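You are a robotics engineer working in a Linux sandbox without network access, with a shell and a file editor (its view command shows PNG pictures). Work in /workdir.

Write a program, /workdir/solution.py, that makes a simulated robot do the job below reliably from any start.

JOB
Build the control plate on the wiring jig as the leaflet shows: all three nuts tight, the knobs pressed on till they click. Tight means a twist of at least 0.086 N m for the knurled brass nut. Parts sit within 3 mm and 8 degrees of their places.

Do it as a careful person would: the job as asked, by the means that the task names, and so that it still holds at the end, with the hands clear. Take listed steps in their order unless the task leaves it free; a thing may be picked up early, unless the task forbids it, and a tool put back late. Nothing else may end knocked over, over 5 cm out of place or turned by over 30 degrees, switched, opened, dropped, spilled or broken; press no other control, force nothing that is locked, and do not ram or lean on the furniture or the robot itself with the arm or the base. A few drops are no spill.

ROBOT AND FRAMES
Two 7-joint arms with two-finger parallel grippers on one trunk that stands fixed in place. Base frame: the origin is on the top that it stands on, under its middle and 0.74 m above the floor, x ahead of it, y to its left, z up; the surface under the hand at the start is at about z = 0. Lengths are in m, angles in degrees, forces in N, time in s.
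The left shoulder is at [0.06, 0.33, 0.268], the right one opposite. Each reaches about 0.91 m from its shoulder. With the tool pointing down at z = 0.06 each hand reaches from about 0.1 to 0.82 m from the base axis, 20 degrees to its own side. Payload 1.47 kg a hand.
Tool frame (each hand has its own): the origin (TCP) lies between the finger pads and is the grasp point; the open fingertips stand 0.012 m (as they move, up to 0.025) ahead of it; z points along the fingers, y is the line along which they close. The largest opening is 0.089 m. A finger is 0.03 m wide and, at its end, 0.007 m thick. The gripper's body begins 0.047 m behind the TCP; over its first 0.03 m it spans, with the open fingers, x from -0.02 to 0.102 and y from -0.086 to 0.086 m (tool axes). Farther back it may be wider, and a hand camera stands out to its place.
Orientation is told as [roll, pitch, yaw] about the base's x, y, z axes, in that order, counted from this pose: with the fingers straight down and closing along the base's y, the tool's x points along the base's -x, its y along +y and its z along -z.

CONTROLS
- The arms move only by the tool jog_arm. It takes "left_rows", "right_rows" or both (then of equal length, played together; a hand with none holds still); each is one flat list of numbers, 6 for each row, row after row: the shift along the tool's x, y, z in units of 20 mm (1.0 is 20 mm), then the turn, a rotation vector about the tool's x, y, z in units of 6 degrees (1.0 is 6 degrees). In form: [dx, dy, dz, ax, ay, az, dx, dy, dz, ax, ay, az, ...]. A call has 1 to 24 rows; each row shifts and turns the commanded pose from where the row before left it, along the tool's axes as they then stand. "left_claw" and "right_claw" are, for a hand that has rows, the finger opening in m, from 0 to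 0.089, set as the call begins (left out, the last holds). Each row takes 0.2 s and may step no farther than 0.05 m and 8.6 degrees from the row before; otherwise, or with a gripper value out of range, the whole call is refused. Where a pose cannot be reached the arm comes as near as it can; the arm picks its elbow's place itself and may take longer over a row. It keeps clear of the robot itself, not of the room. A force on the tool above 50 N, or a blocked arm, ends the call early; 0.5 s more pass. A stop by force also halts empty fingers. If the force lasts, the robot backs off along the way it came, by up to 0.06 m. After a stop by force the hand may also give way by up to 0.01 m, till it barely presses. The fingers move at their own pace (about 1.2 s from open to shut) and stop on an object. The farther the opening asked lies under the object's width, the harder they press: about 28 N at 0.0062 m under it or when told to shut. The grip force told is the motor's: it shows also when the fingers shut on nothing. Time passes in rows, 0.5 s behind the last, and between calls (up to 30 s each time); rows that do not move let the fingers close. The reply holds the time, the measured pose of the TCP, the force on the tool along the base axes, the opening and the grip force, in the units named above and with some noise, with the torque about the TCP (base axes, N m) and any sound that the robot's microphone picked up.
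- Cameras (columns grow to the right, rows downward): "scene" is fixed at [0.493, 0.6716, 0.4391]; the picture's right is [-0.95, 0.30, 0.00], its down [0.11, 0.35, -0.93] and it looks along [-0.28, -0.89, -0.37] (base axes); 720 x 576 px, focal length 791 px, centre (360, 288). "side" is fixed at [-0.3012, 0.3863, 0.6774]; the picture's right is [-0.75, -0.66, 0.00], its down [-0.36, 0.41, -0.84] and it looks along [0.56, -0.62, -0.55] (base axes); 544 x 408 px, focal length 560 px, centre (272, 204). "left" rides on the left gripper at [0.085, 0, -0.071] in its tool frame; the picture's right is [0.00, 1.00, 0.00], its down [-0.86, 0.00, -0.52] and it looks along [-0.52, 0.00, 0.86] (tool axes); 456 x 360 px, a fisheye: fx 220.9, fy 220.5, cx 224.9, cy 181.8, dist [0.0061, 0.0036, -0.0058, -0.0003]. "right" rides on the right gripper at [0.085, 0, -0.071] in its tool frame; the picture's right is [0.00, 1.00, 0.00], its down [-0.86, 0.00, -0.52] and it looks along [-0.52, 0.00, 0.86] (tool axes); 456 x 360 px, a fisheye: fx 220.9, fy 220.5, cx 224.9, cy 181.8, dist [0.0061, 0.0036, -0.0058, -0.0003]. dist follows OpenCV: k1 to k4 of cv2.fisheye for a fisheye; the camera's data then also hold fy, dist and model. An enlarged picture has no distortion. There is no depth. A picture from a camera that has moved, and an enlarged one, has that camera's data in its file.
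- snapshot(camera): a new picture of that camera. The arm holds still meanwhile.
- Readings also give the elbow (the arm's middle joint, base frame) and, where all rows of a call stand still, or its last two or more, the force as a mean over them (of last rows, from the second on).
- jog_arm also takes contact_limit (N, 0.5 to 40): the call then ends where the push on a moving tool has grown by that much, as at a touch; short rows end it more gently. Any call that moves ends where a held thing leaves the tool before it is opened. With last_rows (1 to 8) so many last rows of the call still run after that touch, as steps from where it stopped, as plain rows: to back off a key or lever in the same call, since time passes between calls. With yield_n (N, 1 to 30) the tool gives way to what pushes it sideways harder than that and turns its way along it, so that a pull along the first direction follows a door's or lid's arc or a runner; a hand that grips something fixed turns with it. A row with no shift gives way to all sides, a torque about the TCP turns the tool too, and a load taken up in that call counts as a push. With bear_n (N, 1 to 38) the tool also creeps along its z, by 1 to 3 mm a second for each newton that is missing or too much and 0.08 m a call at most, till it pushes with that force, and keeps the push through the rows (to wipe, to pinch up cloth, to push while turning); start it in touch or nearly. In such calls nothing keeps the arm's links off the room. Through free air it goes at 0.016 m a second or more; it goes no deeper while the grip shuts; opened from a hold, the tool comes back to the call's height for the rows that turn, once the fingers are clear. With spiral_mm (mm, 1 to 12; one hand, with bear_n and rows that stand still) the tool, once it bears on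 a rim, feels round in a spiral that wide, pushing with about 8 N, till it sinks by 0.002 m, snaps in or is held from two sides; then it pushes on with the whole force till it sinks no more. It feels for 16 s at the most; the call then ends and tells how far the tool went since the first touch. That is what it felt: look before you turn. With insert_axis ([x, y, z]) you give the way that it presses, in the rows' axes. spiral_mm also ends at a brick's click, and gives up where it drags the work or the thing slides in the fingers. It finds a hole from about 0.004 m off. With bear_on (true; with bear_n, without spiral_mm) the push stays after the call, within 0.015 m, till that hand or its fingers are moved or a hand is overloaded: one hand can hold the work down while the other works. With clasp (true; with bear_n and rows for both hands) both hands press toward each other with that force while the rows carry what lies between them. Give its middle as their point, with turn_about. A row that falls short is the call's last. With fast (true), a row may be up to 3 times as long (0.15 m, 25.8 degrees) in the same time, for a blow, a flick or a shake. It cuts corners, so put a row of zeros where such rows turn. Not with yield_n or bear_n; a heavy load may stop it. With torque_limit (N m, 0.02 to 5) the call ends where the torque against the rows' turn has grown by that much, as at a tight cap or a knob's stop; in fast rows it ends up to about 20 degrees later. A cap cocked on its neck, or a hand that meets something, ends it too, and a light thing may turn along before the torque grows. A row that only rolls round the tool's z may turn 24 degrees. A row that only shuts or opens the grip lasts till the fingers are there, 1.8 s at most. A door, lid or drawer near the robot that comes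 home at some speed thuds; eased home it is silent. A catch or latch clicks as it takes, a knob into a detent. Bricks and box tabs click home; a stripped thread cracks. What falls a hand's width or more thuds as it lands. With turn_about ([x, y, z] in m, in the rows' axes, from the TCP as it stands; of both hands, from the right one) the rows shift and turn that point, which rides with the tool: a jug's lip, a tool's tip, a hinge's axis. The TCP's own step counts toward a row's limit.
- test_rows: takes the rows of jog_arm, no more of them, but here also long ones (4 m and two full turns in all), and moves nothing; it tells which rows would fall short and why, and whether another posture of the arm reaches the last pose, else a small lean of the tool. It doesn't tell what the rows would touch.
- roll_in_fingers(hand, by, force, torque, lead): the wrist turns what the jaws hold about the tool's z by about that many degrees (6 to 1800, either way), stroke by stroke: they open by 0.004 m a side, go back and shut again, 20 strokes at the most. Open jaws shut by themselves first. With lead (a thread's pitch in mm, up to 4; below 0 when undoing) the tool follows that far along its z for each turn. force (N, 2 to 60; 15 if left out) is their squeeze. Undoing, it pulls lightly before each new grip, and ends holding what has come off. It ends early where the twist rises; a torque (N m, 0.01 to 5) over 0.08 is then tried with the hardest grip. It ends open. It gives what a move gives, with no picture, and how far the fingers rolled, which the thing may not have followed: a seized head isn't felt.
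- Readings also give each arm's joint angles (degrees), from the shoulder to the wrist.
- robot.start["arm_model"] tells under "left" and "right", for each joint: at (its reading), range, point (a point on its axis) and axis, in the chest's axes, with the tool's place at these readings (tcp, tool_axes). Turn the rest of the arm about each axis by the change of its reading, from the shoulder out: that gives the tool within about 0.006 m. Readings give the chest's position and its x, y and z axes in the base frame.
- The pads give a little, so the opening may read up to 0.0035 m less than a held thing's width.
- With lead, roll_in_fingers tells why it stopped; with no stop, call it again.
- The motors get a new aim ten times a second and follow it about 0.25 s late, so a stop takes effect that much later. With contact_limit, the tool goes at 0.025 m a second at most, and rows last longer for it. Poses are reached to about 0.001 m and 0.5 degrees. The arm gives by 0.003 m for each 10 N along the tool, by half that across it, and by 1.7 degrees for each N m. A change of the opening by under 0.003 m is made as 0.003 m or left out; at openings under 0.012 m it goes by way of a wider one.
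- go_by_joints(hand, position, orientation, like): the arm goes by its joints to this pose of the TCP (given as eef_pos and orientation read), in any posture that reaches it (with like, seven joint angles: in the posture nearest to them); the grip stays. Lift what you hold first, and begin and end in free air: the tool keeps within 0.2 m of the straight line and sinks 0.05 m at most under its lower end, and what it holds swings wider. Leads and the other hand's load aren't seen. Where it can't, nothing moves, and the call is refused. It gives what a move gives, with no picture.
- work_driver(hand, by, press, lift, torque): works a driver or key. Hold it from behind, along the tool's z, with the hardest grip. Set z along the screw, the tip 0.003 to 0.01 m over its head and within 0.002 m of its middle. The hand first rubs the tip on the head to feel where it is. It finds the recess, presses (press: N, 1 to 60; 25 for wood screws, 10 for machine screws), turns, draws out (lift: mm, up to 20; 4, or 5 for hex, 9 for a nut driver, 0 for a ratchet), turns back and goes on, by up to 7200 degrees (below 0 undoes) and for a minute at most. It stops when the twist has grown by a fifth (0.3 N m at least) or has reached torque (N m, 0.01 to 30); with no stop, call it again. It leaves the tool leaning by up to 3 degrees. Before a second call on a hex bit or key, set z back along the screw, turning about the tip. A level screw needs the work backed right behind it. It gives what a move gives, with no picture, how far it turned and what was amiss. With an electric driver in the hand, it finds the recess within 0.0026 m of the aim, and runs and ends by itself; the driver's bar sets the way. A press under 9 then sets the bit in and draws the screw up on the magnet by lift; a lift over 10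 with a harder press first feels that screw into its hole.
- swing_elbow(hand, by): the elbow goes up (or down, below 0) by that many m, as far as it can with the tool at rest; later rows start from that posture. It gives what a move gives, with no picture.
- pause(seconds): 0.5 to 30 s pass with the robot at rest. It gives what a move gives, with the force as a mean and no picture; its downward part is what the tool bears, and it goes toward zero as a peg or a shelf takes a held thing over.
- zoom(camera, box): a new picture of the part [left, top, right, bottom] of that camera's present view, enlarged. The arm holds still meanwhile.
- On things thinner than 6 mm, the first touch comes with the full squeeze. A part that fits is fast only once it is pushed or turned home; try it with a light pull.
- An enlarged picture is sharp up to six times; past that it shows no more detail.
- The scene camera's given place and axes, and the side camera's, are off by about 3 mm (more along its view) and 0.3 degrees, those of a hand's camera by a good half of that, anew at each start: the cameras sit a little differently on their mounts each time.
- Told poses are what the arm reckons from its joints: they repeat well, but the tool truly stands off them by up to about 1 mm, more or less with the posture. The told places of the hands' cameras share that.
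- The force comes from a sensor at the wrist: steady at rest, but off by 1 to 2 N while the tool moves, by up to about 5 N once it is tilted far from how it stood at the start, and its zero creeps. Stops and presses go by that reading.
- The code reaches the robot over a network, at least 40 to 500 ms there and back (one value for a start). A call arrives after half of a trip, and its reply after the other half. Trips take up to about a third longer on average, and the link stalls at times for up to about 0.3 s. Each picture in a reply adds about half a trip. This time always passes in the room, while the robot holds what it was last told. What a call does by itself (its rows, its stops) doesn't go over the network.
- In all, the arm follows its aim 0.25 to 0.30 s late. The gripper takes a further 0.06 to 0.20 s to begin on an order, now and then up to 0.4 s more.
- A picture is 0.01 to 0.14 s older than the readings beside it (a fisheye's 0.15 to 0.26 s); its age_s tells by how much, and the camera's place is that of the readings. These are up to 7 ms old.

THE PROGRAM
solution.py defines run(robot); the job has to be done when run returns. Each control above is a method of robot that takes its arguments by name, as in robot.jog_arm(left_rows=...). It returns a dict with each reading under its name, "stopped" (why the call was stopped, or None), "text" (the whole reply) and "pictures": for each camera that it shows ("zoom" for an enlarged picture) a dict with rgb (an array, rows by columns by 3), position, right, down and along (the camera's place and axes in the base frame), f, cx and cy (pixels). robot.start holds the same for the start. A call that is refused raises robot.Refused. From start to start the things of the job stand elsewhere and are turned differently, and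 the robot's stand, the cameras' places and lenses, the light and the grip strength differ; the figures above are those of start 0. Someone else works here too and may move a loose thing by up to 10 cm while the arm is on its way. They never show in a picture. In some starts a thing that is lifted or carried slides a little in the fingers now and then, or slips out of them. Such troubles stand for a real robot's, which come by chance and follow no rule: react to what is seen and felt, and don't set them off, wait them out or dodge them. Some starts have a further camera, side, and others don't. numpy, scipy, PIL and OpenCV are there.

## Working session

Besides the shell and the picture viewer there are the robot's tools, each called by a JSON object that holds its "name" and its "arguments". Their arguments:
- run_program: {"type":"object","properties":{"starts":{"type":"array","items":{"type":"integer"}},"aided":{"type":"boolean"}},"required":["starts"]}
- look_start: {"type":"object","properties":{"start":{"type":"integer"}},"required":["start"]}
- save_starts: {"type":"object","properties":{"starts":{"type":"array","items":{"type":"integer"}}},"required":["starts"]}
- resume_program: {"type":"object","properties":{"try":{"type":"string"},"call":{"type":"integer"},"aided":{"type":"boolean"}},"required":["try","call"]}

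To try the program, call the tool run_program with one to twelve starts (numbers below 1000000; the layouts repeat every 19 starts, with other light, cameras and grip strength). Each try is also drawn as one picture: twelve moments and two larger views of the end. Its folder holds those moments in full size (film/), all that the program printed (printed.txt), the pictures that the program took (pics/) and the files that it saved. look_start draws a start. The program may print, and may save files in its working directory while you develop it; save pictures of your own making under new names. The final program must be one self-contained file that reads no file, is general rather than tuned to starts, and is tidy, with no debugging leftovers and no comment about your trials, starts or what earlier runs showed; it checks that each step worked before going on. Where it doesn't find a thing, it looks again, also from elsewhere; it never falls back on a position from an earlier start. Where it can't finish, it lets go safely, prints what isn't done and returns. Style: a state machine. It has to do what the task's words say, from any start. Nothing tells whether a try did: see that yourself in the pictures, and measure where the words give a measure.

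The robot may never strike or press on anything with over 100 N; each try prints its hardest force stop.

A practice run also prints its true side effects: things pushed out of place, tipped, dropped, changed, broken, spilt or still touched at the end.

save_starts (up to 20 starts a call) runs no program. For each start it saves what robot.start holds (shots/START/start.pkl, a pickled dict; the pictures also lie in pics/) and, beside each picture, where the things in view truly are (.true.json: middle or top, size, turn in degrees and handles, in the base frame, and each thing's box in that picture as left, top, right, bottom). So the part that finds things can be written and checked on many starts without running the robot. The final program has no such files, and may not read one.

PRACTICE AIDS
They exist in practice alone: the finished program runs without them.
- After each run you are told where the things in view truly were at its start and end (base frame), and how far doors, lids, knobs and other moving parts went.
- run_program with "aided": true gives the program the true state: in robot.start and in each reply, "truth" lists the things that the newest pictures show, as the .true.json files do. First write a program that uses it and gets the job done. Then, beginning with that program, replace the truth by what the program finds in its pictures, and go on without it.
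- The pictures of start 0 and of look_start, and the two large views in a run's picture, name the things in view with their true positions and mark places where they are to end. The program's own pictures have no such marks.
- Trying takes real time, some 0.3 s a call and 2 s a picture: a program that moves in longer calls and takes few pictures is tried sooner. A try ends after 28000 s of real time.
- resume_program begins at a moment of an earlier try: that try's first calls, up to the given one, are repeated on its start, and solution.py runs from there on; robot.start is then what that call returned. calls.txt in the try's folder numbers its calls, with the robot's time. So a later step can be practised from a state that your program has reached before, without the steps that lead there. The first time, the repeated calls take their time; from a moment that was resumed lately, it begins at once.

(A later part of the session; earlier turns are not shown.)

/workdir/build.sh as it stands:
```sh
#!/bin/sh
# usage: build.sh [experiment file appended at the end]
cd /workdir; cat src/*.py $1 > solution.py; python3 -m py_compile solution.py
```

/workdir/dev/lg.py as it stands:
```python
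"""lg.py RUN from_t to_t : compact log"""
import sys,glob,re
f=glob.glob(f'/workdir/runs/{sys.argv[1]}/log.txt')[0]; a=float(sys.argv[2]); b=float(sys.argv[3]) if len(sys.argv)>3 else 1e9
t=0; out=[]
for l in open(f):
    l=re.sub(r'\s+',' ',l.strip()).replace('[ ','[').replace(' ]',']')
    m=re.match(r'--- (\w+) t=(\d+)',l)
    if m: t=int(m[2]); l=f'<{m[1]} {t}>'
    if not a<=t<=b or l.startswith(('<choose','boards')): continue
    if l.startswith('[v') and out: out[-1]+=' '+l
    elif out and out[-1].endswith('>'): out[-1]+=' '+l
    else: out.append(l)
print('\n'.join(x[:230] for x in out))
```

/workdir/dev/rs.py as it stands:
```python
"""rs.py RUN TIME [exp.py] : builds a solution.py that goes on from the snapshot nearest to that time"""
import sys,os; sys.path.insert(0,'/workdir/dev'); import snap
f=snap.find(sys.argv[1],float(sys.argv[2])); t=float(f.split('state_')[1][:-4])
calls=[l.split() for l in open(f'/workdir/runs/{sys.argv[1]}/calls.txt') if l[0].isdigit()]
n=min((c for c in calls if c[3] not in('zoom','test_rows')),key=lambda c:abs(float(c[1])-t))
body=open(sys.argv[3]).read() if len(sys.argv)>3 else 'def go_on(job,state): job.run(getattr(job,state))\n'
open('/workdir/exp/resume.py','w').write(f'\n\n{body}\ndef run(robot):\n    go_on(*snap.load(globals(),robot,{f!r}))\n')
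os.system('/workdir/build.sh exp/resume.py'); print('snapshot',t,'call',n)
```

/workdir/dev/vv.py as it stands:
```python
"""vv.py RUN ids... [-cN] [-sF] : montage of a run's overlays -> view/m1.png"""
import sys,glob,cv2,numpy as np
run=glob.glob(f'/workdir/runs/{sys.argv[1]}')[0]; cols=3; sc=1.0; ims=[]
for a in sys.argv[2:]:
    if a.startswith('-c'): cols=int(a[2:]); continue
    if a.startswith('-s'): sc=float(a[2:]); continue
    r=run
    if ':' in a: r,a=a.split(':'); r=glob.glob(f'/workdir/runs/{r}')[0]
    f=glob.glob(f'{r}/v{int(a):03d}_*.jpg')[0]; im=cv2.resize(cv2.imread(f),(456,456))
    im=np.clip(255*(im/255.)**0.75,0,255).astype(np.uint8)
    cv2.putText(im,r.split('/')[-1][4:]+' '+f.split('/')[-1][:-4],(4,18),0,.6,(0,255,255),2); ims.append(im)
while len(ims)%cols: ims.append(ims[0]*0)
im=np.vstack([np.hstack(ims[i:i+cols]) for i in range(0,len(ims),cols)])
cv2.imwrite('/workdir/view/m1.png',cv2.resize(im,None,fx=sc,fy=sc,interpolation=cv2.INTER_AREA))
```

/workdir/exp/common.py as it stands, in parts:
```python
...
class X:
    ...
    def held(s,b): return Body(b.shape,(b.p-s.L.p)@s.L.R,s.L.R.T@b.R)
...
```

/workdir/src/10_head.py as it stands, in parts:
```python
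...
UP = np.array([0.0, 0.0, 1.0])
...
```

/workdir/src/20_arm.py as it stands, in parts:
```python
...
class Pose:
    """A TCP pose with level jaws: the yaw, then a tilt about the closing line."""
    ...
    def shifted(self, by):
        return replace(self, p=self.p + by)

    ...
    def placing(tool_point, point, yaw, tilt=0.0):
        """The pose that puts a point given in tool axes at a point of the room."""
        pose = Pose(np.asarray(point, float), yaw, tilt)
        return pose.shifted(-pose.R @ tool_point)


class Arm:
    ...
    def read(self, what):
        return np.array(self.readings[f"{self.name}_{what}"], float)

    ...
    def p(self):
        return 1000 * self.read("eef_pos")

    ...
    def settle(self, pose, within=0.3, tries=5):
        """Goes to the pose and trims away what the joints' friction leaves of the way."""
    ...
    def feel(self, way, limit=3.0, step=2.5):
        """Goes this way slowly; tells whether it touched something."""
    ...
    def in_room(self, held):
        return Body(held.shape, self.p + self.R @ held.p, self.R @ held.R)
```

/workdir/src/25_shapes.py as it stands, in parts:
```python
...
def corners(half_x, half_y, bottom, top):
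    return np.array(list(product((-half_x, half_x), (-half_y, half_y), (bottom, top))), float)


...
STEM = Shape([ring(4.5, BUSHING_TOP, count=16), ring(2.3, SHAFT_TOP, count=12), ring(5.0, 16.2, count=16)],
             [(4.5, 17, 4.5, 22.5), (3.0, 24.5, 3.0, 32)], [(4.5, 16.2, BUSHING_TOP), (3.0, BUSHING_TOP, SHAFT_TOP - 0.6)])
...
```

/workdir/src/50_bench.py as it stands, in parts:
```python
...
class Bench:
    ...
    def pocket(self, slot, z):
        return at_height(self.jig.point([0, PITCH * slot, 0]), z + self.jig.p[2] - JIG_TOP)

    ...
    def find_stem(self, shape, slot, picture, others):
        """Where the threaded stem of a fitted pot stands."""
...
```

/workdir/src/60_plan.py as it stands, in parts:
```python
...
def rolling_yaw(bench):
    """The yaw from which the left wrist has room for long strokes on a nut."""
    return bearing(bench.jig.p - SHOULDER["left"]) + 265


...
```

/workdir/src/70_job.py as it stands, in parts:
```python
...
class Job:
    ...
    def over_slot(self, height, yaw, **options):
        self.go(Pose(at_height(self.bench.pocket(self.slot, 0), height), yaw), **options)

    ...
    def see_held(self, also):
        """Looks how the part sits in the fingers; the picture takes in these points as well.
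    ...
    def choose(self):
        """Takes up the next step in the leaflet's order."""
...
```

{"name": "run_program", "arguments": {"starts": [2,3,4,7,8,11,14,17]}}

```text
start 2: the program ran to its end; ended at 1963 s after 1012 calls; force stops 0; side effects: none; picture: runs/025_start2/film.png
truly, at the start (base frame, m): control pot middle [0.189, 0.064, 0.017], turned 96.0 degrees; control pot middle [0.28, 0.113, 0.017], turned -38.0 degrees; control pot middle [0.351, 0.098, 0.017], turned 17.0 degrees; control plate middle [0.401, -0.08, 0.015], turned -97.0 degrees; knurled brass nut middle [0.21, -0.218, 0.024], turned 62.0 degrees; black dome knob middle [0.415, -0.391, 0.009], turned 142.0 degrees; knurled brass nut middle [0.254, -0.242, 0.024], turned 62.0 degrees; black dome knob middle [0.168, -0.081, 0.009], turned -66.0 degrees; knurled brass nut middle [0.297, -0.266, 0.024], turned 62.0 degrees; black dome knob middle [0.422, 0.011, 0.009], turned 149.0 degrees; control plate leaflet middle [0.583, -0.059, 0.133], turned -91.0 degrees; plate rest middle [0.401, -0.08, 0.007], turned -97.0 degrees; pole piece middle [0.394, 0.296, 0.021], turned -90.0 degrees; pole piece middle [0.362, 0.296, 0.021], turned -90.0 degrees; knob board middle [0.24, -0.267, 0.013], turned -118.0 degrees; pole piece middle [0.33, 0.296, 0.021], turned -90.0 degrees
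truly, at the end (base frame, m): control pot middle [0.309, -0.132, 0.039], turned -129.0 degrees; control pot middle [0.244, -0.077, 0.039], turned -47.0 degrees; control pot middle [0.277, -0.108, 0.039], turned -45.0 degrees; control plate middle [0.281, -0.104, 0.037], turned -43.0 degrees; knurled brass nut middle [0.28, -0.104, 0.041], turned -164.0 degrees; black dome knob middle [0.415, -0.391, 0.009], turned 142.0 degrees; knurled brass nut middle [0.247, -0.073, 0.041], turned 102.0 degrees; black dome knob middle [0.168, -0.081, 0.009], turned -66.0 degrees; knurled brass nut middle [0.313, -0.135, 0.042], turned -45.0 degrees; black dome knob middle [0.422, 0.011, 0.009], turned 149.0 degrees; control plate leaflet middle [0.583, -0.059, 0.133], turned -91.0 degrees; plate rest middle [0.4, -0.08, 0.007], turned -97.0 degrees; knob board middle [0.24, -0.267, 0.013], turned -118.0 degrees
Trouble in roll: the nut did not come tight
Trouble in roll: the left arm was stopped: stopped in row 1 (left hand): the held thing left the tool; the commanded pose is now the measured one
Trouble in roll: the nut did not come tight
Trouble in approach: there is no way to take the nut at [ 305. -130.   30.]
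Trouble in approach: there is no way to take the nut at [ 309. -125.   30.]
Trouble in take: the fingers met something 3 mm above the grasp
Trouble in take: the fingers met something 9 mm above the grasp
Trouble in approach: there is no way to take the nut at [ 310. -125.   30.]
Trouble in approach: there is no way to take the nut at [ 314. -127.   30.]
Trouble in approach: there is no way to take the nut at [ 310. -126.   30.]
Trouble in approach: there is no way to take the nut at [ 312. -125.   30.]
Trouble in approach: there is no way to take the nut at [ 310. -127.   30.]
Not done: 1 nuts not tight; 3 knobs not clicked

start 3: the program ran to its end; ended at 1568 s after 945 calls; force stops 0; side effects: none; picture: runs/025_start3/film.png
truly, at the start (base frame, m): control pot middle [0.285, 0.051, 0.017], turned 150.0 degrees; control pot middle [0.294, 0.17, 0.017], turned 45.0 degrees; control pot middle [0.386, 0.171, 0.017], turned -154.0 degrees; control plate middle [0.41, -0.025, 0.015], turned -67.0 degrees; knurled brass nut middle [0.296, -0.284, 0.024], turned 92.0 degrees; black dome knob middle [0.183, -0.271, 0.009], turned 71.0 degrees; knurled brass nut middle [0.346, -0.283, 0.024], turned 92.0 degrees; black dome knob middle [0.376, 0.064, 0.009], turned 150.0 degrees; knurled brass nut middle [0.396, -0.282, 0.024], turned 92.0 degrees; black dome knob middle [0.37, -0.042, 0.009], turned -160.0 degrees; knob board middle [0.347, -0.311, 0.013], turned -88.0 degrees; control plate leaflet middle [0.596, -0.051, 0.133], turned -95.0 degrees; plate rest middle [0.41, -0.024, 0.007], turned -67.0 degrees; pole piece middle [0.394, 0.296, 0.021], turned -90.0 degrees; pole piece middle [0.362, 0.296, 0.021], turned -90.0 degrees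; pole piece middle [0.33, 0.296, 0.021], turned -90.0 degrees
truly, at the end (base frame, m): control pot middle [0.297, -0.025, 0.03], turned -92.0 degrees; control pot middle [0.298, -0.07, 0.03], turned -90.0 degrees; control pot middle [0.299, -0.115, 0.03], turned -93.0 degrees; control plate middle [0.303, -0.071, 0.028], turned -88.0 degrees; knurled brass nut middle [0.303, -0.07, 0.033], turned -146.0 degrees; black dome knob middle [0.183, -0.271, 0.009], turned 71.0 degrees; knurled brass nut middle [0.302, -0.025, 0.033], turned 93.0 degrees; black dome knob middle [0.376, 0.064, 0.009], turned 150.0 degrees; knurled brass nut middle [0.304, -0.115, 0.033], turned 103.0 degrees; black dome knob middle [0.37, -0.042, 0.009], turned -160.0 degrees; plate rest middle [0.41, -0.024, 0.007], turned -67.0 degrees; knob board middle [0.347, -0.311, 0.013], turned -88.0 degrees; control plate leaflet middle [0.596, -0.051, 0.133], turned -95.0 degrees
Trouble in straighten: the plate is not at its place
Trouble in approach: the pot is no longer at [ 287. -115.   34.]
Trouble in choose: no pot is in sight
Trouble in choose: no pot is in sight
Trouble in choose: no pot is in sight
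Trouble in choose: no pot is in sight
Trouble in choose: no pot is in sight
Trouble in choose: no pot is in sight
Trouble in choose: no pot is in sight
Trouble in choose: no pot is in sight
Trouble in choose: no pot is in sight
Trouble in survey: the left arm was stopped: it fell short
Not done: 3 pots not in the jig; 1 plate not on the pots; 3 knobs not clicked

start 4: the program ran to its end; ended at 1569 s after 941 calls; force stops 0; side effects: none; picture: runs/025_start4/film.png
truly, at the start (base frame, m): control pot middle [0.268, 0.165, 0.017], turned -82.0 degrees; control pot middle [0.172, -0.018, 0.017], turned 83.0 degrees; control pot middle [0.248, -0.062, 0.017], turned 180.0 degrees; control plate middle [0.416, -0.038, 0.015], turned -104.0 degrees; knurled brass nut middle [0.281, -0.227, 0.024], turned 60.0 degrees; black dome knob middle [0.348, -0.315, 0.023], turned -63.0 degrees; knurled brass nut middle [0.324, -0.253, 0.024], turned 60.0 degrees; black dome knob middle [0.392, 0.097, 0.009], turned -61.0 degrees; knurled brass nut middle [0.368, -0.278, 0.024], turned 60.0 degrees; black dome knob middle [0.465, -0.33, 0.009], turned -113.0 degrees; control plate leaflet middle [0.584, -0.088, 0.133], turned -89.0 degrees; plate rest middle [0.416, -0.038, 0.007], turned -104.0 degrees; pole piece middle [0.394, 0.296, 0.021], turned -90.0 degrees; knob board middle [0.31, -0.277, 0.013], turned -120.0 degrees; pole piece middle [0.362, 0.296, 0.021], turned -90.0 degrees; pole piece middle [0.33, 0.296, 0.021], turned -90.0 degrees
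truly, at the end (base frame, m): control pot middle [0.3, -0.115, 0.03], turned -91.0 degrees; control pot middle [0.299, -0.07, 0.03], turned -90.0 degrees; control pot middle [0.297, -0.025, 0.03], turned -89.0 degrees; control plate middle [0.304, -0.071, 0.028], turned -88.0 degrees; knurled brass nut middle [0.304, -0.07, 0.033], turned -75.0 degrees; black dome knob middle [0.348, -0.315, 0.023], turned -63.0 degrees; knurled brass nut middle [0.302, -0.025, 0.033], turned -116.0 degrees; black dome knob middle [0.392, 0.097, 0.009], turned -61.0 degrees; knurled brass nut middle [0.305, -0.116, 0.033], turned -121.0 degrees; black dome knob middle [0.465, -0.33, 0.009], turned -113.0 degrees; knob board middle [0.31, -0.277, 0.013], turned -120.0 degrees; plate rest middle [0.416, -0.038, 0.007], turned -104.0 degrees; control plate leaflet middle [0.584, -0.088, 0.133], turned -89.0 degrees
Trouble in approach: the pot is no longer at [274. 164.  19.]
Trouble in fit_nut: the left arm was stopped: stopped in row 5 (left hand): the held thing left the tool; the commanded pose is now the measured one
Trouble in straighten: the plate is not at its place
Trouble in choose: no pot is in sight
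Trouble in choose: no pot is in sight
Trouble in choose: no pot is in sight
Trouble in choose: no pot is in sight
Trouble in choose: no pot is in sight
Trouble in choose: no pot is in sight
Trouble in choose: no pot is in sight
Trouble in choose: no pot is in sight
Trouble in choose: no pot is in sight
Not done: 3 pots not in the jig; 1 plate not on the pots; 3 knobs not clicked

start 7: the program ran to its end; ended at 1464 s after 851 calls; force stops 0; side effects: none; picture: runs/025_start7/film.png
truly, at the start (base frame, m): control pot middle [0.314, -0.038, 0.017], turned 76.0 degrees; control pot middle [0.16, 0.06, 0.017], turned 48.0 degrees; control pot middle [0.155, -0.166, 0.017], turned -120.0 degrees; control plate middle [0.339, -0.189, 0.015], turned -96.0 degrees; knurled brass nut middle [0.208, -0.36, 0.024], turned 90.0 degrees; black dome knob middle [0.329, -0.285, 0.009], turned -100.0 degrees; knurled brass nut middle [0.258, -0.36, 0.024], turned 90.0 degrees; black dome knob middle [0.18, -0.236, 0.009], turned -1.0 degrees; knurled brass nut middle [0.308, -0.36, 0.024], turned 90.0 degrees; black dome knob middle [0.426, -0.313, 0.009], turned -71.0 degrees; control plate leaflet middle [0.566, -0.22, 0.133], turned -89.0 degrees; knob board middle [0.258, -0.388, 0.013], turned -90.0 degrees; plate rest middle [0.339, -0.189, 0.007], turned -96.0 degrees; pole piece middle [0.344, 0.196, 0.021], turned -90.0 degrees; pole piece middle [0.312, 0.196, 0.021], turned -90.0 degrees; pole piece middle [0.28, 0.196, 0.021], turned -90.0 degrees
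truly, at the end (base frame, m): control pot middle [0.247, -0.125, 0.03], turned -90.0 degrees; control pot middle [0.248, -0.215, 0.03], turned -93.0 degrees; control pot middle [0.247, -0.17, 0.03], turned -89.0 degrees; control plate middle [0.253, -0.171, 0.028], turned -89.0 degrees; knurled brass nut middle [0.252, -0.125, 0.033], turned 80.0 degrees; black dome knob middle [0.329, -0.285, 0.009], turned -100.0 degrees; knurled brass nut middle [0.252, -0.17, 0.033], turned -171.0 degrees; black dome knob middle [0.18, -0.236, 0.009], turned -1.0 degrees; knurled brass nut middle [0.253, -0.215, 0.033], turned -131.0 degrees; black dome knob middle [0.426, -0.313, 0.009], turned -71.0 degrees; plate rest middle [0.339, -0.189, 0.007], turned -96.0 degrees; control plate leaflet middle [0.566, -0.22, 0.133], turned -89.0 degrees; knob board middle [0.258, -0.388, 0.013], turned -90.0 degrees; pole piece middle [0.28, 0.196, 0.021], turned -90.0 degrees; pole piece middle [0.248, 0.196, 0.021], turned -90.0 degrees; pole piece middle [0.312, 0.196, 0.021], turned -90.0 degrees
Trouble in straighten: the plate is not at its place
Trouble in choose: no pot is in sight
Trouble in choose: no pot is in sight
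Trouble in choose: no pot is in sight
Trouble in choose: no pot is in sight
Trouble in choose: no pot is in sight
Trouble in choose: no pot is in sight
Trouble in choose: no pot is in sight
Trouble in choose: no pot is in sight
Trouble in survey: the left arm was stopped: it fell short
Trouble in recover: the left hand has no way to [ 255. -171.  108.]
Trouble in recover: the left hand has no way to [ 255. -171.  108.]
Not done: 3 pots not in the jig; 3 knobs not clicked

start 8: the program ran to its end; ended at 1260 s after 618 calls; force stops 0; side effects: none; picture: runs/025_start8/film.png
truly, at the start (base frame, m): control pot middle [0.216, -0.17, 0.017], turned -13.0 degrees; control pot middle [0.356, 0.189, 0.017], turned -131.0 degrees; control pot middle [0.409, -0.169, 0.017], turned -66.0 degrees; control plate middle [0.416, 0.009, 0.015], turned -77.0 degrees; knurled brass nut middle [0.332, -0.265, 0.024], turned 80.0 degrees; black dome knob middle [0.241, -0.357, 0.009], turned -157.0 degrees; knurled brass nut middle [0.381, -0.274, 0.024], turned 80.0 degrees; black dome knob middle [0.255, -0.02, 0.009], turned 41.0 degrees; knurled brass nut middle [0.431, -0.283, 0.024], turned 80.0 degrees; black dome knob middle [0.491, -0.249, 0.009], turned -27.0 degrees; control plate leaflet middle [0.623, -0.058, 0.133], turned -90.0 degrees; plate rest middle [0.416, 0.009, 0.007], turned -77.0 degrees; knob board middle [0.376, -0.301, 0.013], turned -100.0 degrees; pole piece middle [0.394, 0.296, 0.021], turned -90.0 degrees; pole piece middle [0.362, 0.296, 0.021], turned -90.0 degrees
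truly, at the end (base frame, m): control pot middle [0.301, -0.071, 0.03], turned -90.0 degrees; control pot middle [0.3, -0.114, 0.03], turned -90.0 degrees; control pot middle [0.3, -0.025, 0.03], turned -93.0 degrees; control plate middle [0.305, -0.07, 0.028], turned -90.0 degrees; knurled brass nut middle [0.306, -0.071, 0.032], turned 174.0 degrees; black dome knob middle [0.305, -0.026, 0.046], turned 159.0 degrees; knurled brass nut middle [0.305, -0.026, 0.032], turned 119.0 degrees; black dome knob middle [0.306, -0.071, 0.046], turned -50.0 degrees; knurled brass nut middle [0.305, -0.114, 0.032], turned -173.0 degrees; black dome knob middle [0.305, -0.114, 0.046], turned -56.0 degrees; plate rest middle [0.416, 0.009, 0.007], turned -77.0 degrees; control plate leaflet middle [0.623, -0.058, 0.133], turned -90.0 degrees; pole piece middle [0.298, 0.296, 0.021], turned -90.0 degrees; pole piece middle [0.266, 0.296, 0.021], turned -90.0 degrees; pole piece middle [0.33, 0.296, 0.021], turned -90.0 degrees; pole piece middle [0.362, 0.296, 0.021], turned -90.0 degrees
Trouble in approach: the pot is no longer at [ 413. -168.   19.]
The control plate is built.

start 11: the program ran to its end; ended at 1977 s after 601 calls; force stops 1, the hardest at 50 N; side effects: none; picture: runs/025_start11/film.png
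truly, at the start (base frame, m): control pot middle [0.139, -0.075, 0.017], turned -179.0 degrees; control pot middle [0.255, 0.007, 0.017], turned 103.0 degrees; control pot middle [0.304, 0.178, 0.017], turned 70.0 degrees; control plate middle [0.355, -0.063, 0.015], turned -77.0 degrees; knurled brass nut middle [0.226, -0.271, 0.024], turned 90.0 degrees; black dome knob middle [0.295, -0.315, 0.023], turned 70.0 degrees; knurled brass nut middle [0.276, -0.271, 0.024], turned 90.0 degrees; black dome knob middle [0.372, 0.082, 0.009], turned 163.0 degrees; knurled brass nut middle [0.326, -0.271, 0.024], turned 90.0 degrees; black dome knob middle [0.334, -0.422, 0.009], turned 34.0 degrees; control plate leaflet middle [0.571, -0.058, 0.133], turned -92.0 degrees; plate rest middle [0.355, -0.063, 0.007], turned -77.0 degrees; knob board middle [0.275, -0.299, 0.013], turned -90.0 degrees; pole piece middle [0.344, 0.246, 0.021], turned -90.0 degrees; pole piece middle [0.312, 0.246, 0.021], turned -90.0 degrees; pole piece middle [0.28, 0.246, 0.021], turned -90.0 degrees
truly, at the end (base frame, m): control pot middle [0.25, -0.12, 0.03], turned -89.0 degrees; control pot middle [0.251, -0.075, 0.03], turned -87.0 degrees; control pot middle [0.251, -0.164, 0.03], turned -90.0 degrees; control plate middle [0.256, -0.119, 0.028], turned -90.0 degrees; knurled brass nut middle [0.227, -0.272, 0.024], turned 88.0 degrees; black dome knob middle [0.296, -0.318, 0.023], turned 69.0 degrees; knurled brass nut middle [0.255, -0.12, 0.033], turned -170.0 degrees; black dome knob middle [0.372, 0.082, 0.009], turned 163.0 degrees; knurled brass nut middle [0.256, -0.074, 0.033], turned 28.0 degrees; black dome knob middle [0.334, -0.422, 0.009], turned 34.0 degrees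; plate rest middle [0.355, -0.063, 0.007], turned -77.0 degrees; knob board middle [0.277, -0.302, 0.013], turned -92.0 degrees; control plate leaflet middle [0.571, -0.058, 0.133], turned -92.0 degrees; pole piece middle [0.248, 0.246, 0.021], turned -90.0 degrees; pole piece middle [0.28, 0.246, 0.021], turned -90.0 degrees; pole piece middle [0.216, 0.246, 0.021], turned -90.0 degrees
Trouble in approach: the pot is no longer at [252.   5.  19.]
Trouble in fit_nut: the left arm was stopped: stopped in row 6 (left hand): the held thing left the tool; the commanded pose is now the measured one
Trouble in roll: the nut did not come tight
Trouble in roll: the nut did not come tight
Trouble in roll: the nut did not come tight
Trouble in roll: rows must be a list of 6 to 144 entries
Trouble in recover: rows must be a list of 6 to 144 entries
Trouble in recover: rows must be a list of 6 to 144 entries
Trouble in recover: rows must be a list of 6 to 144 entries
Trouble in recover: rows must be a list of 6 to 144 entries
Trouble in recover: rows must be a list of 6 to 144 entries
Trouble in recover: rows must be a list of 6 to 144 entries
Trouble in give_up: rows must be a list of 6 to 144 entries
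Not done: 2 nuts not tight; 3 knobs not clicked

start 14: the program ran to its end; ended at 1413 s after 875 calls; force stops 0; side effects: none; picture: runs/025_start14/film.png
truly, at the start (base frame, m): control pot middle [0.392, 0.105, 0.017], turned -90.0 degrees; control pot middle [0.229, -0.143, 0.017], turned 153.0 degrees; control pot middle [0.241, 0.186, 0.017], turned 141.0 degrees; control plate middle [0.418, -0.083, 0.015], turned -88.0 degrees; knurled brass nut middle [0.23, -0.295, 0.024], turned 94.0 degrees; black dome knob middle [0.499, -0.182, 0.009], turned 41.0 degrees; knurled brass nut middle [0.279, -0.292, 0.024], turned 94.0 degrees; black dome knob middle [0.493, -0.089, 0.009], turned 3.0 degrees; knurled brass nut middle [0.329, -0.288, 0.024], turned 94.0 degrees; black dome knob middle [0.45, -0.315, 0.009], turned 112.0 degrees; control plate leaflet middle [0.628, -0.061, 0.133], turned -89.0 degrees; plate rest middle [0.418, -0.083, 0.007], turned -88.0 degrees; knob board middle [0.281, -0.319, 0.013], turned -86.0 degrees
truly, at the end (base frame, m): control pot middle [0.297, -0.025, 0.03], turned -90.0 degrees; control pot middle [0.299, -0.07, 0.03], turned -90.0 degrees; control pot middle [0.301, -0.115, 0.03], turned -92.0 degrees; control plate middle [0.304, -0.07, 0.028], turned -87.0 degrees; knurled brass nut middle [0.306, -0.115, 0.033], turned -93.0 degrees; black dome knob middle [0.499, -0.182, 0.009], turned 41.0 degrees; knurled brass nut middle [0.302, -0.025, 0.033], turned -144.0 degrees; black dome knob middle [0.493, -0.089, 0.009], turned 3.0 degrees; knurled brass nut middle [0.304, -0.07, 0.032], turned -169.0 degrees; black dome knob middle [0.45, -0.315, 0.009], turned 112.0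 degrees; plate rest middle [0.418, -0.083, 0.007], turned -88.0 degrees; knob board middle [0.281, -0.319, 0.013], turned -86.0 degrees; control plate leaflet middle [0.628, -0.061, 0.133], turned -89.0 degrees
Trouble in straighten: the plate is not at its place
Trouble in choose: no pot is in sight
Trouble in choose: no pot is in sight
Trouble in choose: no pot is in sight
Trouble in choose: no pot is in sight
Trouble in choose: no pot is in sight
Trouble in choose: no pot is in sight
Trouble in choose: no pot is in sight
Trouble in choose: no pot is in sight
Trouble in choose: no pot is in sight
Trouble in choose: no pot is in sight
Trouble in survey: the left arm was stopped: it fell short
Not done: 3 pots not in the jig; 1 plate not on the pots; 3 knobs not clicked

start 17: the program ran to its end; ended at 346 s after 241 calls; force stops 0; side effects: none; picture: runs/025_start17/film.png
truly, at the start (base frame, m): control pot middle [0.213, -0.063, 0.017], turned -68.0 degrees; control pot middle [0.403, 0.226, 0.017], turned 134.0 degrees; control pot middle [0.226, -0.114, 0.017], turned -1.0 degrees; control plate middle [0.429, -0.049, 0.015], turned -88.0 degrees; knurled brass nut middle [0.367, -0.208, 0.024], turned 83.0 degrees; black dome knob middle [0.437, -0.269, 0.023], turned -95.0 degrees; knurled brass nut middle [0.416, -0.214, 0.024], turned 83.0 degrees; black dome knob middle [0.496, -0.064, 0.009], turned -135.0 degrees; knurled brass nut middle [0.466, -0.22, 0.024], turned 83.0 degrees; black dome knob middle [0.164, -0.119, 0.009], turned 29.0 degrees; control plate leaflet middle [0.619, -0.07, 0.133], turned -90.0 degrees; knob board middle [0.413, -0.242, 0.013], turned -97.0 degrees; plate rest middle [0.429, -0.049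, 0.007], turned -88.0 degrees; pole piece middle [0.394, 0.296, 0.021], turned -90.0 degrees; pole piece middle [0.362, 0.296, 0.021], turned -90.0 degrees
truly, at the end (base frame, m): control pot middle [0.3, -0.07, 0.03], turned -92.0 degrees; control pot middle [0.298, -0.025, 0.032], turned -90.0 degrees; control pot middle [0.233, -0.123, 0.011], turned 91.0 degrees; control plate middle [0.429, -0.049, 0.015], turned -88.0 degrees; knurled brass nut middle [0.367, -0.208, 0.024], turned 83.0 degrees; black dome knob middle [0.437, -0.269, 0.023], turned -95.0 degrees; knurled brass nut middle [0.416, -0.214, 0.024], turned 83.0 degrees; black dome knob middle [0.496, -0.064, 0.009], turned -135.0 degrees; knurled brass nut middle [0.466, -0.22, 0.024], turned 83.0 degrees; black dome knob middle [0.164, -0.119, 0.009], turned 29.0 degrees; plate rest middle [0.429, -0.049, 0.007], turned -88.0 degrees; knob board middle [0.413, -0.242, 0.013], turned -97.0 degrees; control plate leaflet middle [0.619, -0.07, 0.133], turned -90.0 degrees; pole piece middle [0.298, 0.296, 0.021], turned -90.0 degrees; pole piece middle [0.33, 0.296, 0.021], turned -90.0 degrees; pole piece middle [0.266, 0.296, 0.021], turned -90.0 degrees
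Trouble in fit_pot: the left arm was stopped: stopped in row 6 (left hand): the held thing left the tool; the commanded pose is now the measured one
Trouble in approach: the pot is no longer at [399. 221.  19.]
Trouble in fit_pot: the pot does not go into its pocket
Trouble in set_down: the fingers do not hold the pot: they are 5.6 mm apart
Trouble in set_down: the fingers do not hold the pot: they are 5.6 mm apart
Trouble in set_down: the fingers do not hold the pot: they are 5.6 mm apart
Trouble in set_down: the fingers do not hold the pot: they are 5.6 mm apart
Trouble in set_down: the fingers do not hold the pot: they are 5.6 mm apart
Trouble in set_down: the fingers do not hold the pot: they are 5.6 mm apart
Trouble in set_down: the fingers do not hold the pot: they are 5.6 mm apart
Trouble in set_down: the fingers do not hold the pot: they are 5.6 mm apart
Trouble in set_down: the fingers do not hold the pot: they are 5.6 mm apart
Not done: 2 pots not in the jig; 1 plate not on the pots; 3 nuts not tight; 3 knobs not clicked
```

```bash
cd /workdir; for s in 3 4 7 14 8; do echo "== $s"; grep -E "seated\? plate|TROUBLE in straighten" runs/025_start$s/log.txt | head -7 | cut -c1-130; done; grep -n -B6 "TROUBLE in straighten" runs/025_start3/log.txt | cut -c1-140
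```

```text
== 3
seated? plate 0 off [ 0.8 -0.7 -0. ] lean 0.1 yaw 0.3 s0.88
seated? plate 0 off [ 0.3 -1.2 -0. ] lean 0.1 yaw 0.3 s0.87
seated? plate 0 off [-0.4 -0.6 -0. ] lean 0.1 yaw 0.5 s0.52
TROUBLE in straighten: the plate is not at its place
seated? plate 0 off [-0.4 -0.9 -0. ] lean 0.2 yaw 0.6 s0.53
== 4
seated? plate 0 off [ 0.2 -0.7 -0. ] lean 0.3 yaw -0.1 s0.88
seated? plate 0 off [-0.1 -0.2 -0. ] lean 0.2 yaw 0.7 s0.48
TROUBLE in straighten: the plate is not at its place
seated? plate 0 off [-0.  -0.4 -0. ] lean 0.2 yaw 0.8 s0.50
== 7
seated? plate 0 off [-1.  -0.8 -0. ] lean 0.2 yaw -0.5 s0.86
seated? plate 0 off [-0.2 -1.2 -0. ] lean 0.3 yaw -0.2 s0.87
seated? plate 0 off [-1.5 -0.8 -0. ] lean 0.1 yaw 0.5 s0.55
TROUBLE in straighten: the plate is not at its place
seated? plate 0 off [-2.6 -0.7 -0. ] lean 0.0 yaw 1.3 s0.88
== 14
seated? plate 0 off [-0.3 -0.1 -0. ] lean 0.5 yaw -0.0 s0.85
seated? plate 0 off [-3.7  2.1 -0. ] lean 0.3 yaw 0.6 s0.40
TROUBLE in straighten: the plate is not at its place
seated? plate 0 off [-3.4  0.8  0. ] lean 0.2 yaw 0.6 s0.40
== 8
seated? plate 0 off [ 0.1  0.2 -0. ] lean 0.0 yaw -0.5 s0.85
seated? plate 0 off [-1.5  0.4 -0. ] lean 0.2 yaw 0.9 s0.87
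seated? plate 0 off [-0.3  0.3 -0. ] lean 0.0 yaw 0.0 s0.84
seated? plate 0 off [ 0.6  0.2 -0. ] lean 0.1 yaw -0.0 s0.83
181-seated? nut 1 off [-1.4 -0.3 -0.1] lean 0.0 yaw 179.9 s0.96
182-      [v031]
183---- choose t=958 [ 31 -13  47]
184---- straighten t=958 [ 31 -13  47]
185-seated? plate 0 off [-0.4 -0.6 -0. ] lean 0.1 yaw 0.5 s0.52
186-      [v032]
187:TROUBLE in straighten: the plate is not at its place
```

```bash
cd /workdir; python3 dev/lg.py 025_start2 200 1150 | grep -v -E "^(pot|nut|knob|plate) (upr|lyi|inv)" | cut -c1-190 | sed 's/the twist at the wrist rose.*/ROSE/' | tail -62
```

```text
lowered to 27.2 touch True off [0.1 0.1]
seated? plate 0 off [-0.5 -0.4 -0.] lean 0.3 yaw 0.2 s0.86 [v015]
<approach 278> grasp left nut [207.1 -220.2 40.6] yaw 90 tilt 0 open 26.4 cost 5.4
look nut upright [208.5 -218.4 24.] moved [1.4 1.8 7.] yaw 0 floor 21.0 s0.91 [v016]
grasp left nut [208.5 -214.4 47.6] yaw 90 tilt 0 open 26.4 cost 1.0
<take 283> at grasp off [0.3 -0.4 0.4]
width 16.9
<fit_nut 293> held [2. 0. 27.] moved [-1.6 -0. -0.] lean 1.3 yaw 116.2 s0.92 [v017]
stem [-0.9 -0.5 0.] s0.84 [v018]
lowered to 33.8 touch True off [-0.6 -0.1]
<tighten 313> shaft s0.79
seated? nut 0 off [-1.4 -0.6 4.2] lean 0.0 yaw -180.0 s0.94 [v019]
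<roll 324> rolled 1180.0 at [-0.5 1.2 59.] yaw -74 None
rolled 900.0 at [-0.6 2.5 57.9] yaw -75 None
rolled 108.0 at [-1. 1.2 57.9] yaw 225 ROSE
rolled 2.0 at [-0.4 0.8 55.9] yaw 216 ROSE
shaft s0.85
seated? nut 0 off [-2.6 -0.8 0.2] lean 0.0 yaw -180.0 s0.95 [v020]
<approach 496> grasp left nut [251.8 -244.5 40.6] yaw 210 tilt 0 open 26.4 cost 5.4
look nut upright [252.1 -242.4 24.] moved [0.2 2.1 7.] yaw 0 floor 21.0 s0.89 [v021]
grasp left nut [252.1 -242.4 47.6] yaw 210 tilt 0 open 26.4 cost 0.0
<take 500> at grasp off [0.3 -0.3 0.8]
width 16.6
<fit_nut 510> held [0.5 -0.1 27.5] moved [0.6 -0.1 0.] lean 0.3 yaw -3.8 s0.92 [v022]
stem [-1.6 -0.1 0.] s0.85 [v023]
lowered to 34.0 touch True off [0. -0.5]
<roll 524> rolled 1180.0 at [-1.7 -0.5 60.1] yaw -74 None
rolled 1210.0 at [-1.3 0.2 63.2] yaw -24 None
rolled 950.0 at [-1.9 -0.5 63.3] yaw -74 None
rolled 920.0 at [-1.8 -0.1 63.3] yaw -73 None
rolled 229.0 at [-1.3 -0.2 63.] yaw 37 it turns too hard, or the strokes slip, at about 0.07 N m
shaft s0.66
seated? nut -1 off [-2.1 -0.6 2.] lean 0.0 yaw -180.0 s0.81 [v024]
TROUBLE in roll: the nut did not come tight
<recover 843> shaft s0.58
seated? nut 1 off [-5.9 -4.6 4.2] lean 0.0 yaw -180.0 s0.34 [v025]
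<survey 848> <take_stock 883> knob upright [413.2 -391.2 9.] yaw 0 floor 0.0 s0.68
<tighten 883> shaft s0.85
seated? nut -1 off [-3.2 -0.9 2.2] lean 0.0 yaw -180.0 s0.93 [v026]
<roll 902> rolled 1130.0 at [-1.5 -0.6 57.9] yaw 14 ROSE
rolled 2.0 at [-1.2 -0.6 58.] yaw 9 ROSE
shaft s0.78
seated? nut -1 off [-2.3 -0.5 -0.3] lean 0.0 yaw -180.0 s0.92 [v027]
<approach 987> grasp left nut [296.4 -267.7 40.6] yaw 15 tilt 0 open 26.4 cost 5.4
look nut upright [296.4 -266.3 24.] moved [-0. 1.4 7.] yaw 0 floor 21.0 s0.85 [v028]
grasp left nut [296.4 -266.3 47.6] yaw 15 tilt 0 open 26.4 cost 0.0
<take 992> at grasp off [0.1 0.2 0.6]
width 16.9
<fit_nut 1005> held [-1.7 0. 27.] moved [-2.5 0. -0.] lean 0.8 yaw -168.7 s0.88 [v029]
<set_down 1014> set down at [400.7 99.2 -0.1] lean 1 touch True
<approach 1022> grasp left nut [400.7 99.2 26.6] yaw 150 tilt 0 open 26.4 cost 0.0
look nut upright [401.1 98.1 3.] moved [0.3 -1. 0.] yaw 0 floor 0.0 s0.95 [v030]
grasp left nut [401.1 98.1 26.6] yaw 150 tilt 0 open 26.4 cost 0.0
<take 1025> at grasp off [0.8 -0.8 0.2]
width 16.9
<fit_nut 1039> held [-1.2 -0.2 26.8] moved [-0.3 -0.2 -0.] lean 1.2 yaw 56.4 s0.89 [v031]
stem [0.3 0.1 0.] s0.82 [v032]
lowered to 33.7 touch True off [-0.1 -0.7]
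<roll 1055> rolled 1180.0 at [1.2 1.1 60.] yaw -74 None
rolled 850.0 at [0.9 -0.5 61.4] yaw 155 the grip shut on nothing
move stopped in row 1 (left hand): the held thing left the tool; the commanded pose is now the measured one [303.7 -114.9 102.4] [303.7 -114.9 102.4] 0
TROUBLE in roll: the left arm was stopped: stopped in row 1 (left hand): the held thing left the tool; the commanded pose is now the measured one
```

```bash
cd /workdir; grep -A1 "seated? plate" runs/025_start14/log.txt | grep "\[v" | head -3 | tr -d '\n'; grep -A1 "seated? plate" runs/025_start8/log.txt | grep "\[v" | tr -d '\n'; echo; python3 dev/lg.py 025_start2 1050 1300 | grep -E "seated|TROUBLE|rolled" | cut -c1-150 | head; python3 dev/lg.py 025_start11 500 2000 | grep -E "rolled|TROUBLE|seated|lowered|spiral|stem|held" | cut -c1-150 | sed 's/the twist at the wrist rose.*/ROSE/' | head -44
```

```text
      [v013]      [v028]      [v032]      [v021]      [v040]      [v041]      [v057]
<roll 1055> rolled 1180.0 at [1.2 1.1 60.] yaw -74 None
rolled 850.0 at [0.9 -0.5 61.4] yaw 155 the grip shut on nothing
TROUBLE in roll: the left arm was stopped: stopped in row 1 (left hand): the held thing left the tool; the commanded pose is now the measured one
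<recover 1186> seated? knob 0 off [4. -3. -0.] lean 0.0 yaw 0.0 s0.43 [v033]
seated? knob -1 off [2.5 -3.5 0.] lean 0.0 yaw 0.0 s0.39 [v034]
seated? knob 1 off [3.6 -1.3 -0.] lean 0.0 yaw 0.0 s0.37 [v035]
seated? nut 1 off [3.4 0.1 3.5] lean 0.0 yaw -180.0 s0.67 [v036]
<roll 1256> rolled 280.0 at [0.8 -1.9 64.1] yaw 106 the grip shut on nothing
seated? nut 1 off [1.6 -6.6 4.] lean 0.0 yaw -180.0 s0.16 [v037]
TROUBLE in roll: the nut did not come tight
<fit_nut 533> move stopped in row 6 (left hand): the held thing left the tool; the commanded pose is now the measured one [317.8 -244.8 108.] [317.8 -
TROUBLE in fit_nut: the left arm was stopped: stopped in row 6 (left hand): the held thing left the tool; the commanded pose is now the measured one
seated? nut -1 off [3.9 -0.4 -0.3] lean 0.0 yaw 179.8 s0.38 [v024]
seated? nut 1 off [-5.6 -3.7 4.2] lean 0.0 yaw 179.8 s0.35 [v025]
<fit_nut 602> held [1.2 -0. 26.5] moved [1.2 -0. -0.] lean 0.3 yaw -176.3 s0.96 [v027]
stem [-1.1 0.6 0.] s0.85 [v028]
lowered to 30.7 touch False off [0.7 -0.1]
<roll 625> rolled 1180.0 at [-0.3 0.2 56.7] yaw -82 None
rolled 900.0 at [-0.5 1.6 57.5] yaw -83 None
rolled 1210.0 at [-1. 2. 56.3] yaw -33 None
rolled 950.0 at [-2.5 1.1 56.3] yaw -84 None
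rolled 900.0 at [-2.9 0.8 56.8] yaw -84 None
seated? nut -1 off [-1.8 -1.1 0.5] lean 0.0 yaw 179.8 s0.91 [v029]
TROUBLE in roll: the nut did not come tight
seated? nut 1 off [-1. 5. 9.5] lean 0.0 yaw 179.8 s0.29 [v030]
seated? nut -1 off [-2. -0.8 -0.] lean 0.0 yaw 179.8 s0.85 [v031]
<roll 1033> rolled 1180.0 at [-2.2 -0.5 55.] yaw -82 None
rolled 900.0 at [0.4 0.5 54.7] yaw -82 None
rolled 540.0 at [-0.1 0.3 56.] yaw 97 the force on the tool passed its limit at 50 N (the readings are from after the stop); the commanded pose is now
seated? nut -1 off [0.8 -0.4 0.2] lean 0.0 yaw 179.8 s0.95 [v032]
TROUBLE in roll: the nut did not come tight
seated? nut 1 off [3.5 -4.3 8.2] lean 0.0 yaw 179.8 s0.36 [v033]
seated? nut -1 off [0.5 -0.6 -0.8] lean 0.0 yaw 179.8 s0.94 [v034]
<roll 1272> rolled 1180.0 at [0.3 1.3 54.6] yaw -82 None
rolled 900.0 at [-0.3 1.3 54.7] yaw -82 None
rolled 900.0 at [-1. 1. 54.8] yaw -83 None
rolled 900.0 at [0.7 2.1 55.7] yaw -83 None
rolled 900.0 at [-1.2 3. 56.5] yaw -84 None
seated? nut -1 off [-0.8 0.3 -0.8] lean 0.0 yaw 179.8 s0.81 [v035]
TROUBLE in roll: the nut did not come tight
seated? nut 1 off [-3.2 0.5 0.7] lean 0.0 yaw 179.8 s0.40 [v036]
seated? nut -1 off [-1.4 0.9 -0.5] lean 0.0 yaw 179.8 s0.88 [v037]
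<roll 1667> rolled 1180.0 at [-1.1 2. 54.2] yaw -82 None
rolled 900.0 at [-1.9 0.9 54.4] yaw -83 None
rolled 900.0 at [-1.3 1.9 54.7] yaw -83 None
rolled 900.0 at [-2.3 0.8 54.6] yaw -84 None
rolled 900.0 at [-0.1 1.5 54.8] yaw -84 None
TROUBLE in roll: rows must be a list of 6 to 144 entries
<recover 1976> TROUBLE in recover: rows must be a list of 6 to 144 entries
<recover 1976> TROUBLE in recover: rows must be a list of 6 to 144 entries
<recover 1976> TROUBLE in recover: rows must be a list of 6 to 144 entries
<recover 1976> TROUBLE in recover: rows must be a list of 6 to 144 entries
<recover 1976> TROUBLE in recover: rows must be a list of 6 to 144 entries
<recover 1976> TROUBLE in recover: rows must be a list of 6 to 144 entries
```

```bash
cd /workdir; python3 dev/vv.py 025_start14 28 025_start8:40 025_start11:27 025_start11:29 025_start11:32 025_start11:37 025_start2:24 025_start2:36 025_start2:37 -c3 -s0.9
```

```text
(no output)
```

View /workdir/view/m1.png

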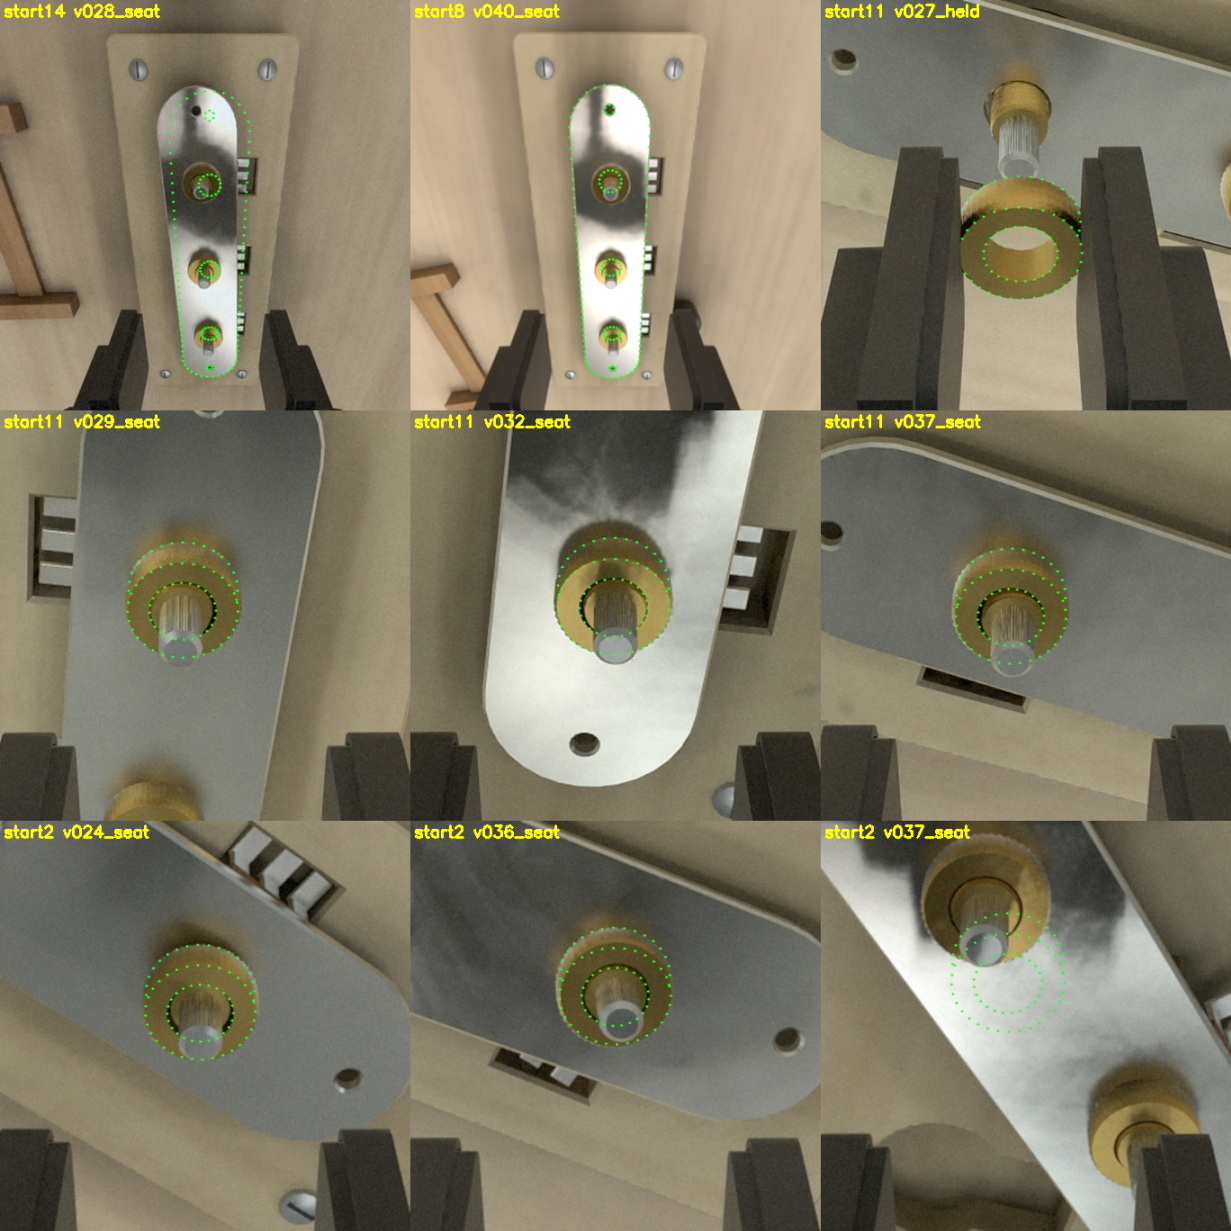

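```bash
cd /workdir; python3 dev/lg.py 025_start11 520 626 | grep -v -E "^(pot|knob|plate) " | cut -c1-170; cat > exp/x1.py <<'EOF'
def go_on(job,state):
    L=job.left; rb=job.robot
    def truth(tag,*pts):
        r=rb.snapshot(camera='left'); 
        for t in r.get('truth',[]):
            if 'nut' in t['name']: print(tag,t['centre'],t['yaw'],t['tilt'])
    s=job.choose(); s=s(); truth('hover'); s=s(); print(s.__name__)
    arm,bench=L,job.bench
    job.over_slot(86, rolling_yaw(bench))
    picture, nut = job.see_held(bench.pocket(job.slot, 0) + corners(12, 12, 28, 48))
    stem = bench.find_stem(STEM, job.slot, picture, [nut])
    pose = Pose.placing(job.held.p, stem.p, arm.pose.yaw)
    arm.settle(pose.shifted((51 - stem.p[2]) * UP)); arm.feel(-10*UP); arm.settle(pose.shifted((41 - stem.p[2]) * UP))
    for k in range(12):
        t=arm.feel(-1*UP,step=1); print(k,t,arm.in_room(job.held).p-stem.p*[1,1,0],arm.read('force'))
        if t: break
    truth('end')
EOF
python3 dev/rs.py 025_start11 588 exp/x1.py
```

```text
<take 520> at grasp off [0.6 1.1 0.4]
width 16.3
<fit_nut 533> move stopped in row 6 (left hand): the held thing left the tool; the commanded pose is now the measured one [317.8 -244.8 108.] [317.8 -244.8 108.] 0
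TROUBLE in fit_nut: the left arm was stopped: stopped in row 6 (left hand): the held thing left the tool; the commanded pose is now the measured one
<recover 535> shaft s0.23
seated? nut -1 off [3.9 -0.4 -0.3] lean 0.0 yaw 179.8 s0.38 [v024]
shaft s0.68
seated? nut 1 off [-5.6 -3.7 4.2] lean 0.0 yaw 179.8 s0.35 [v025]
<survey 544> <take_stock 579> knob upright [336.9 -421.1 9.] yaw 0 floor 0.0 s0.81
nut upright [227. -273.1 17.] yaw 0 floor 14.0 s0.94
nut upright [312.6 -281.4 17.] yaw 0 floor 14.0 s0.87
<approach 579> grasp left nut [312.6 -281.4 40.6] yaw 15 tilt 0 open 26.4 cost 5.4
look nut upright [312.1 -281.2 17.] moved [-0.5 0.2 0.] yaw 0 floor 14.0 s0.99 [v026]
grasp left nut [312.1 -281.2 40.6] yaw 15 tilt 0 open 26.4 cost 5.4
<take 588> at grasp off [-0.3 0.2 -0.2]
width 16.3
<fit_nut 602> held [1.2 -0. 26.5] moved [1.2 -0. -0.] lean 0.3 yaw -176.3 s0.96 [v027]
stem [-1.1 0.6 0.] s0.85 [v028]
lowered to 30.7 touch False off [0.7 -0.1]
<roll 625> rolled 1180.0 at [-0.3 0.2 56.7] yaw -82 None
rolled 900.0 at [-0.5 1.6 57.5] yaw -83 None
rolled 1210.0 at [-1. 2. 56.3] yaw -33 None
rolled 950.0 at [-2.5 1.1 56.3] yaw -84 None
rolled 900.0 at [-2.9 0.8 56.8] yaw -84 None
shaft s0.76
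seated? nut -1 off [-1.8 -1.1 0.5] lean 0.0 yaw 179.8 s0.91 [v029]
TROUBLE in roll: the nut did not come tight
snapshot 579.1 call ['348', '579.1', 's', 'pause']
```

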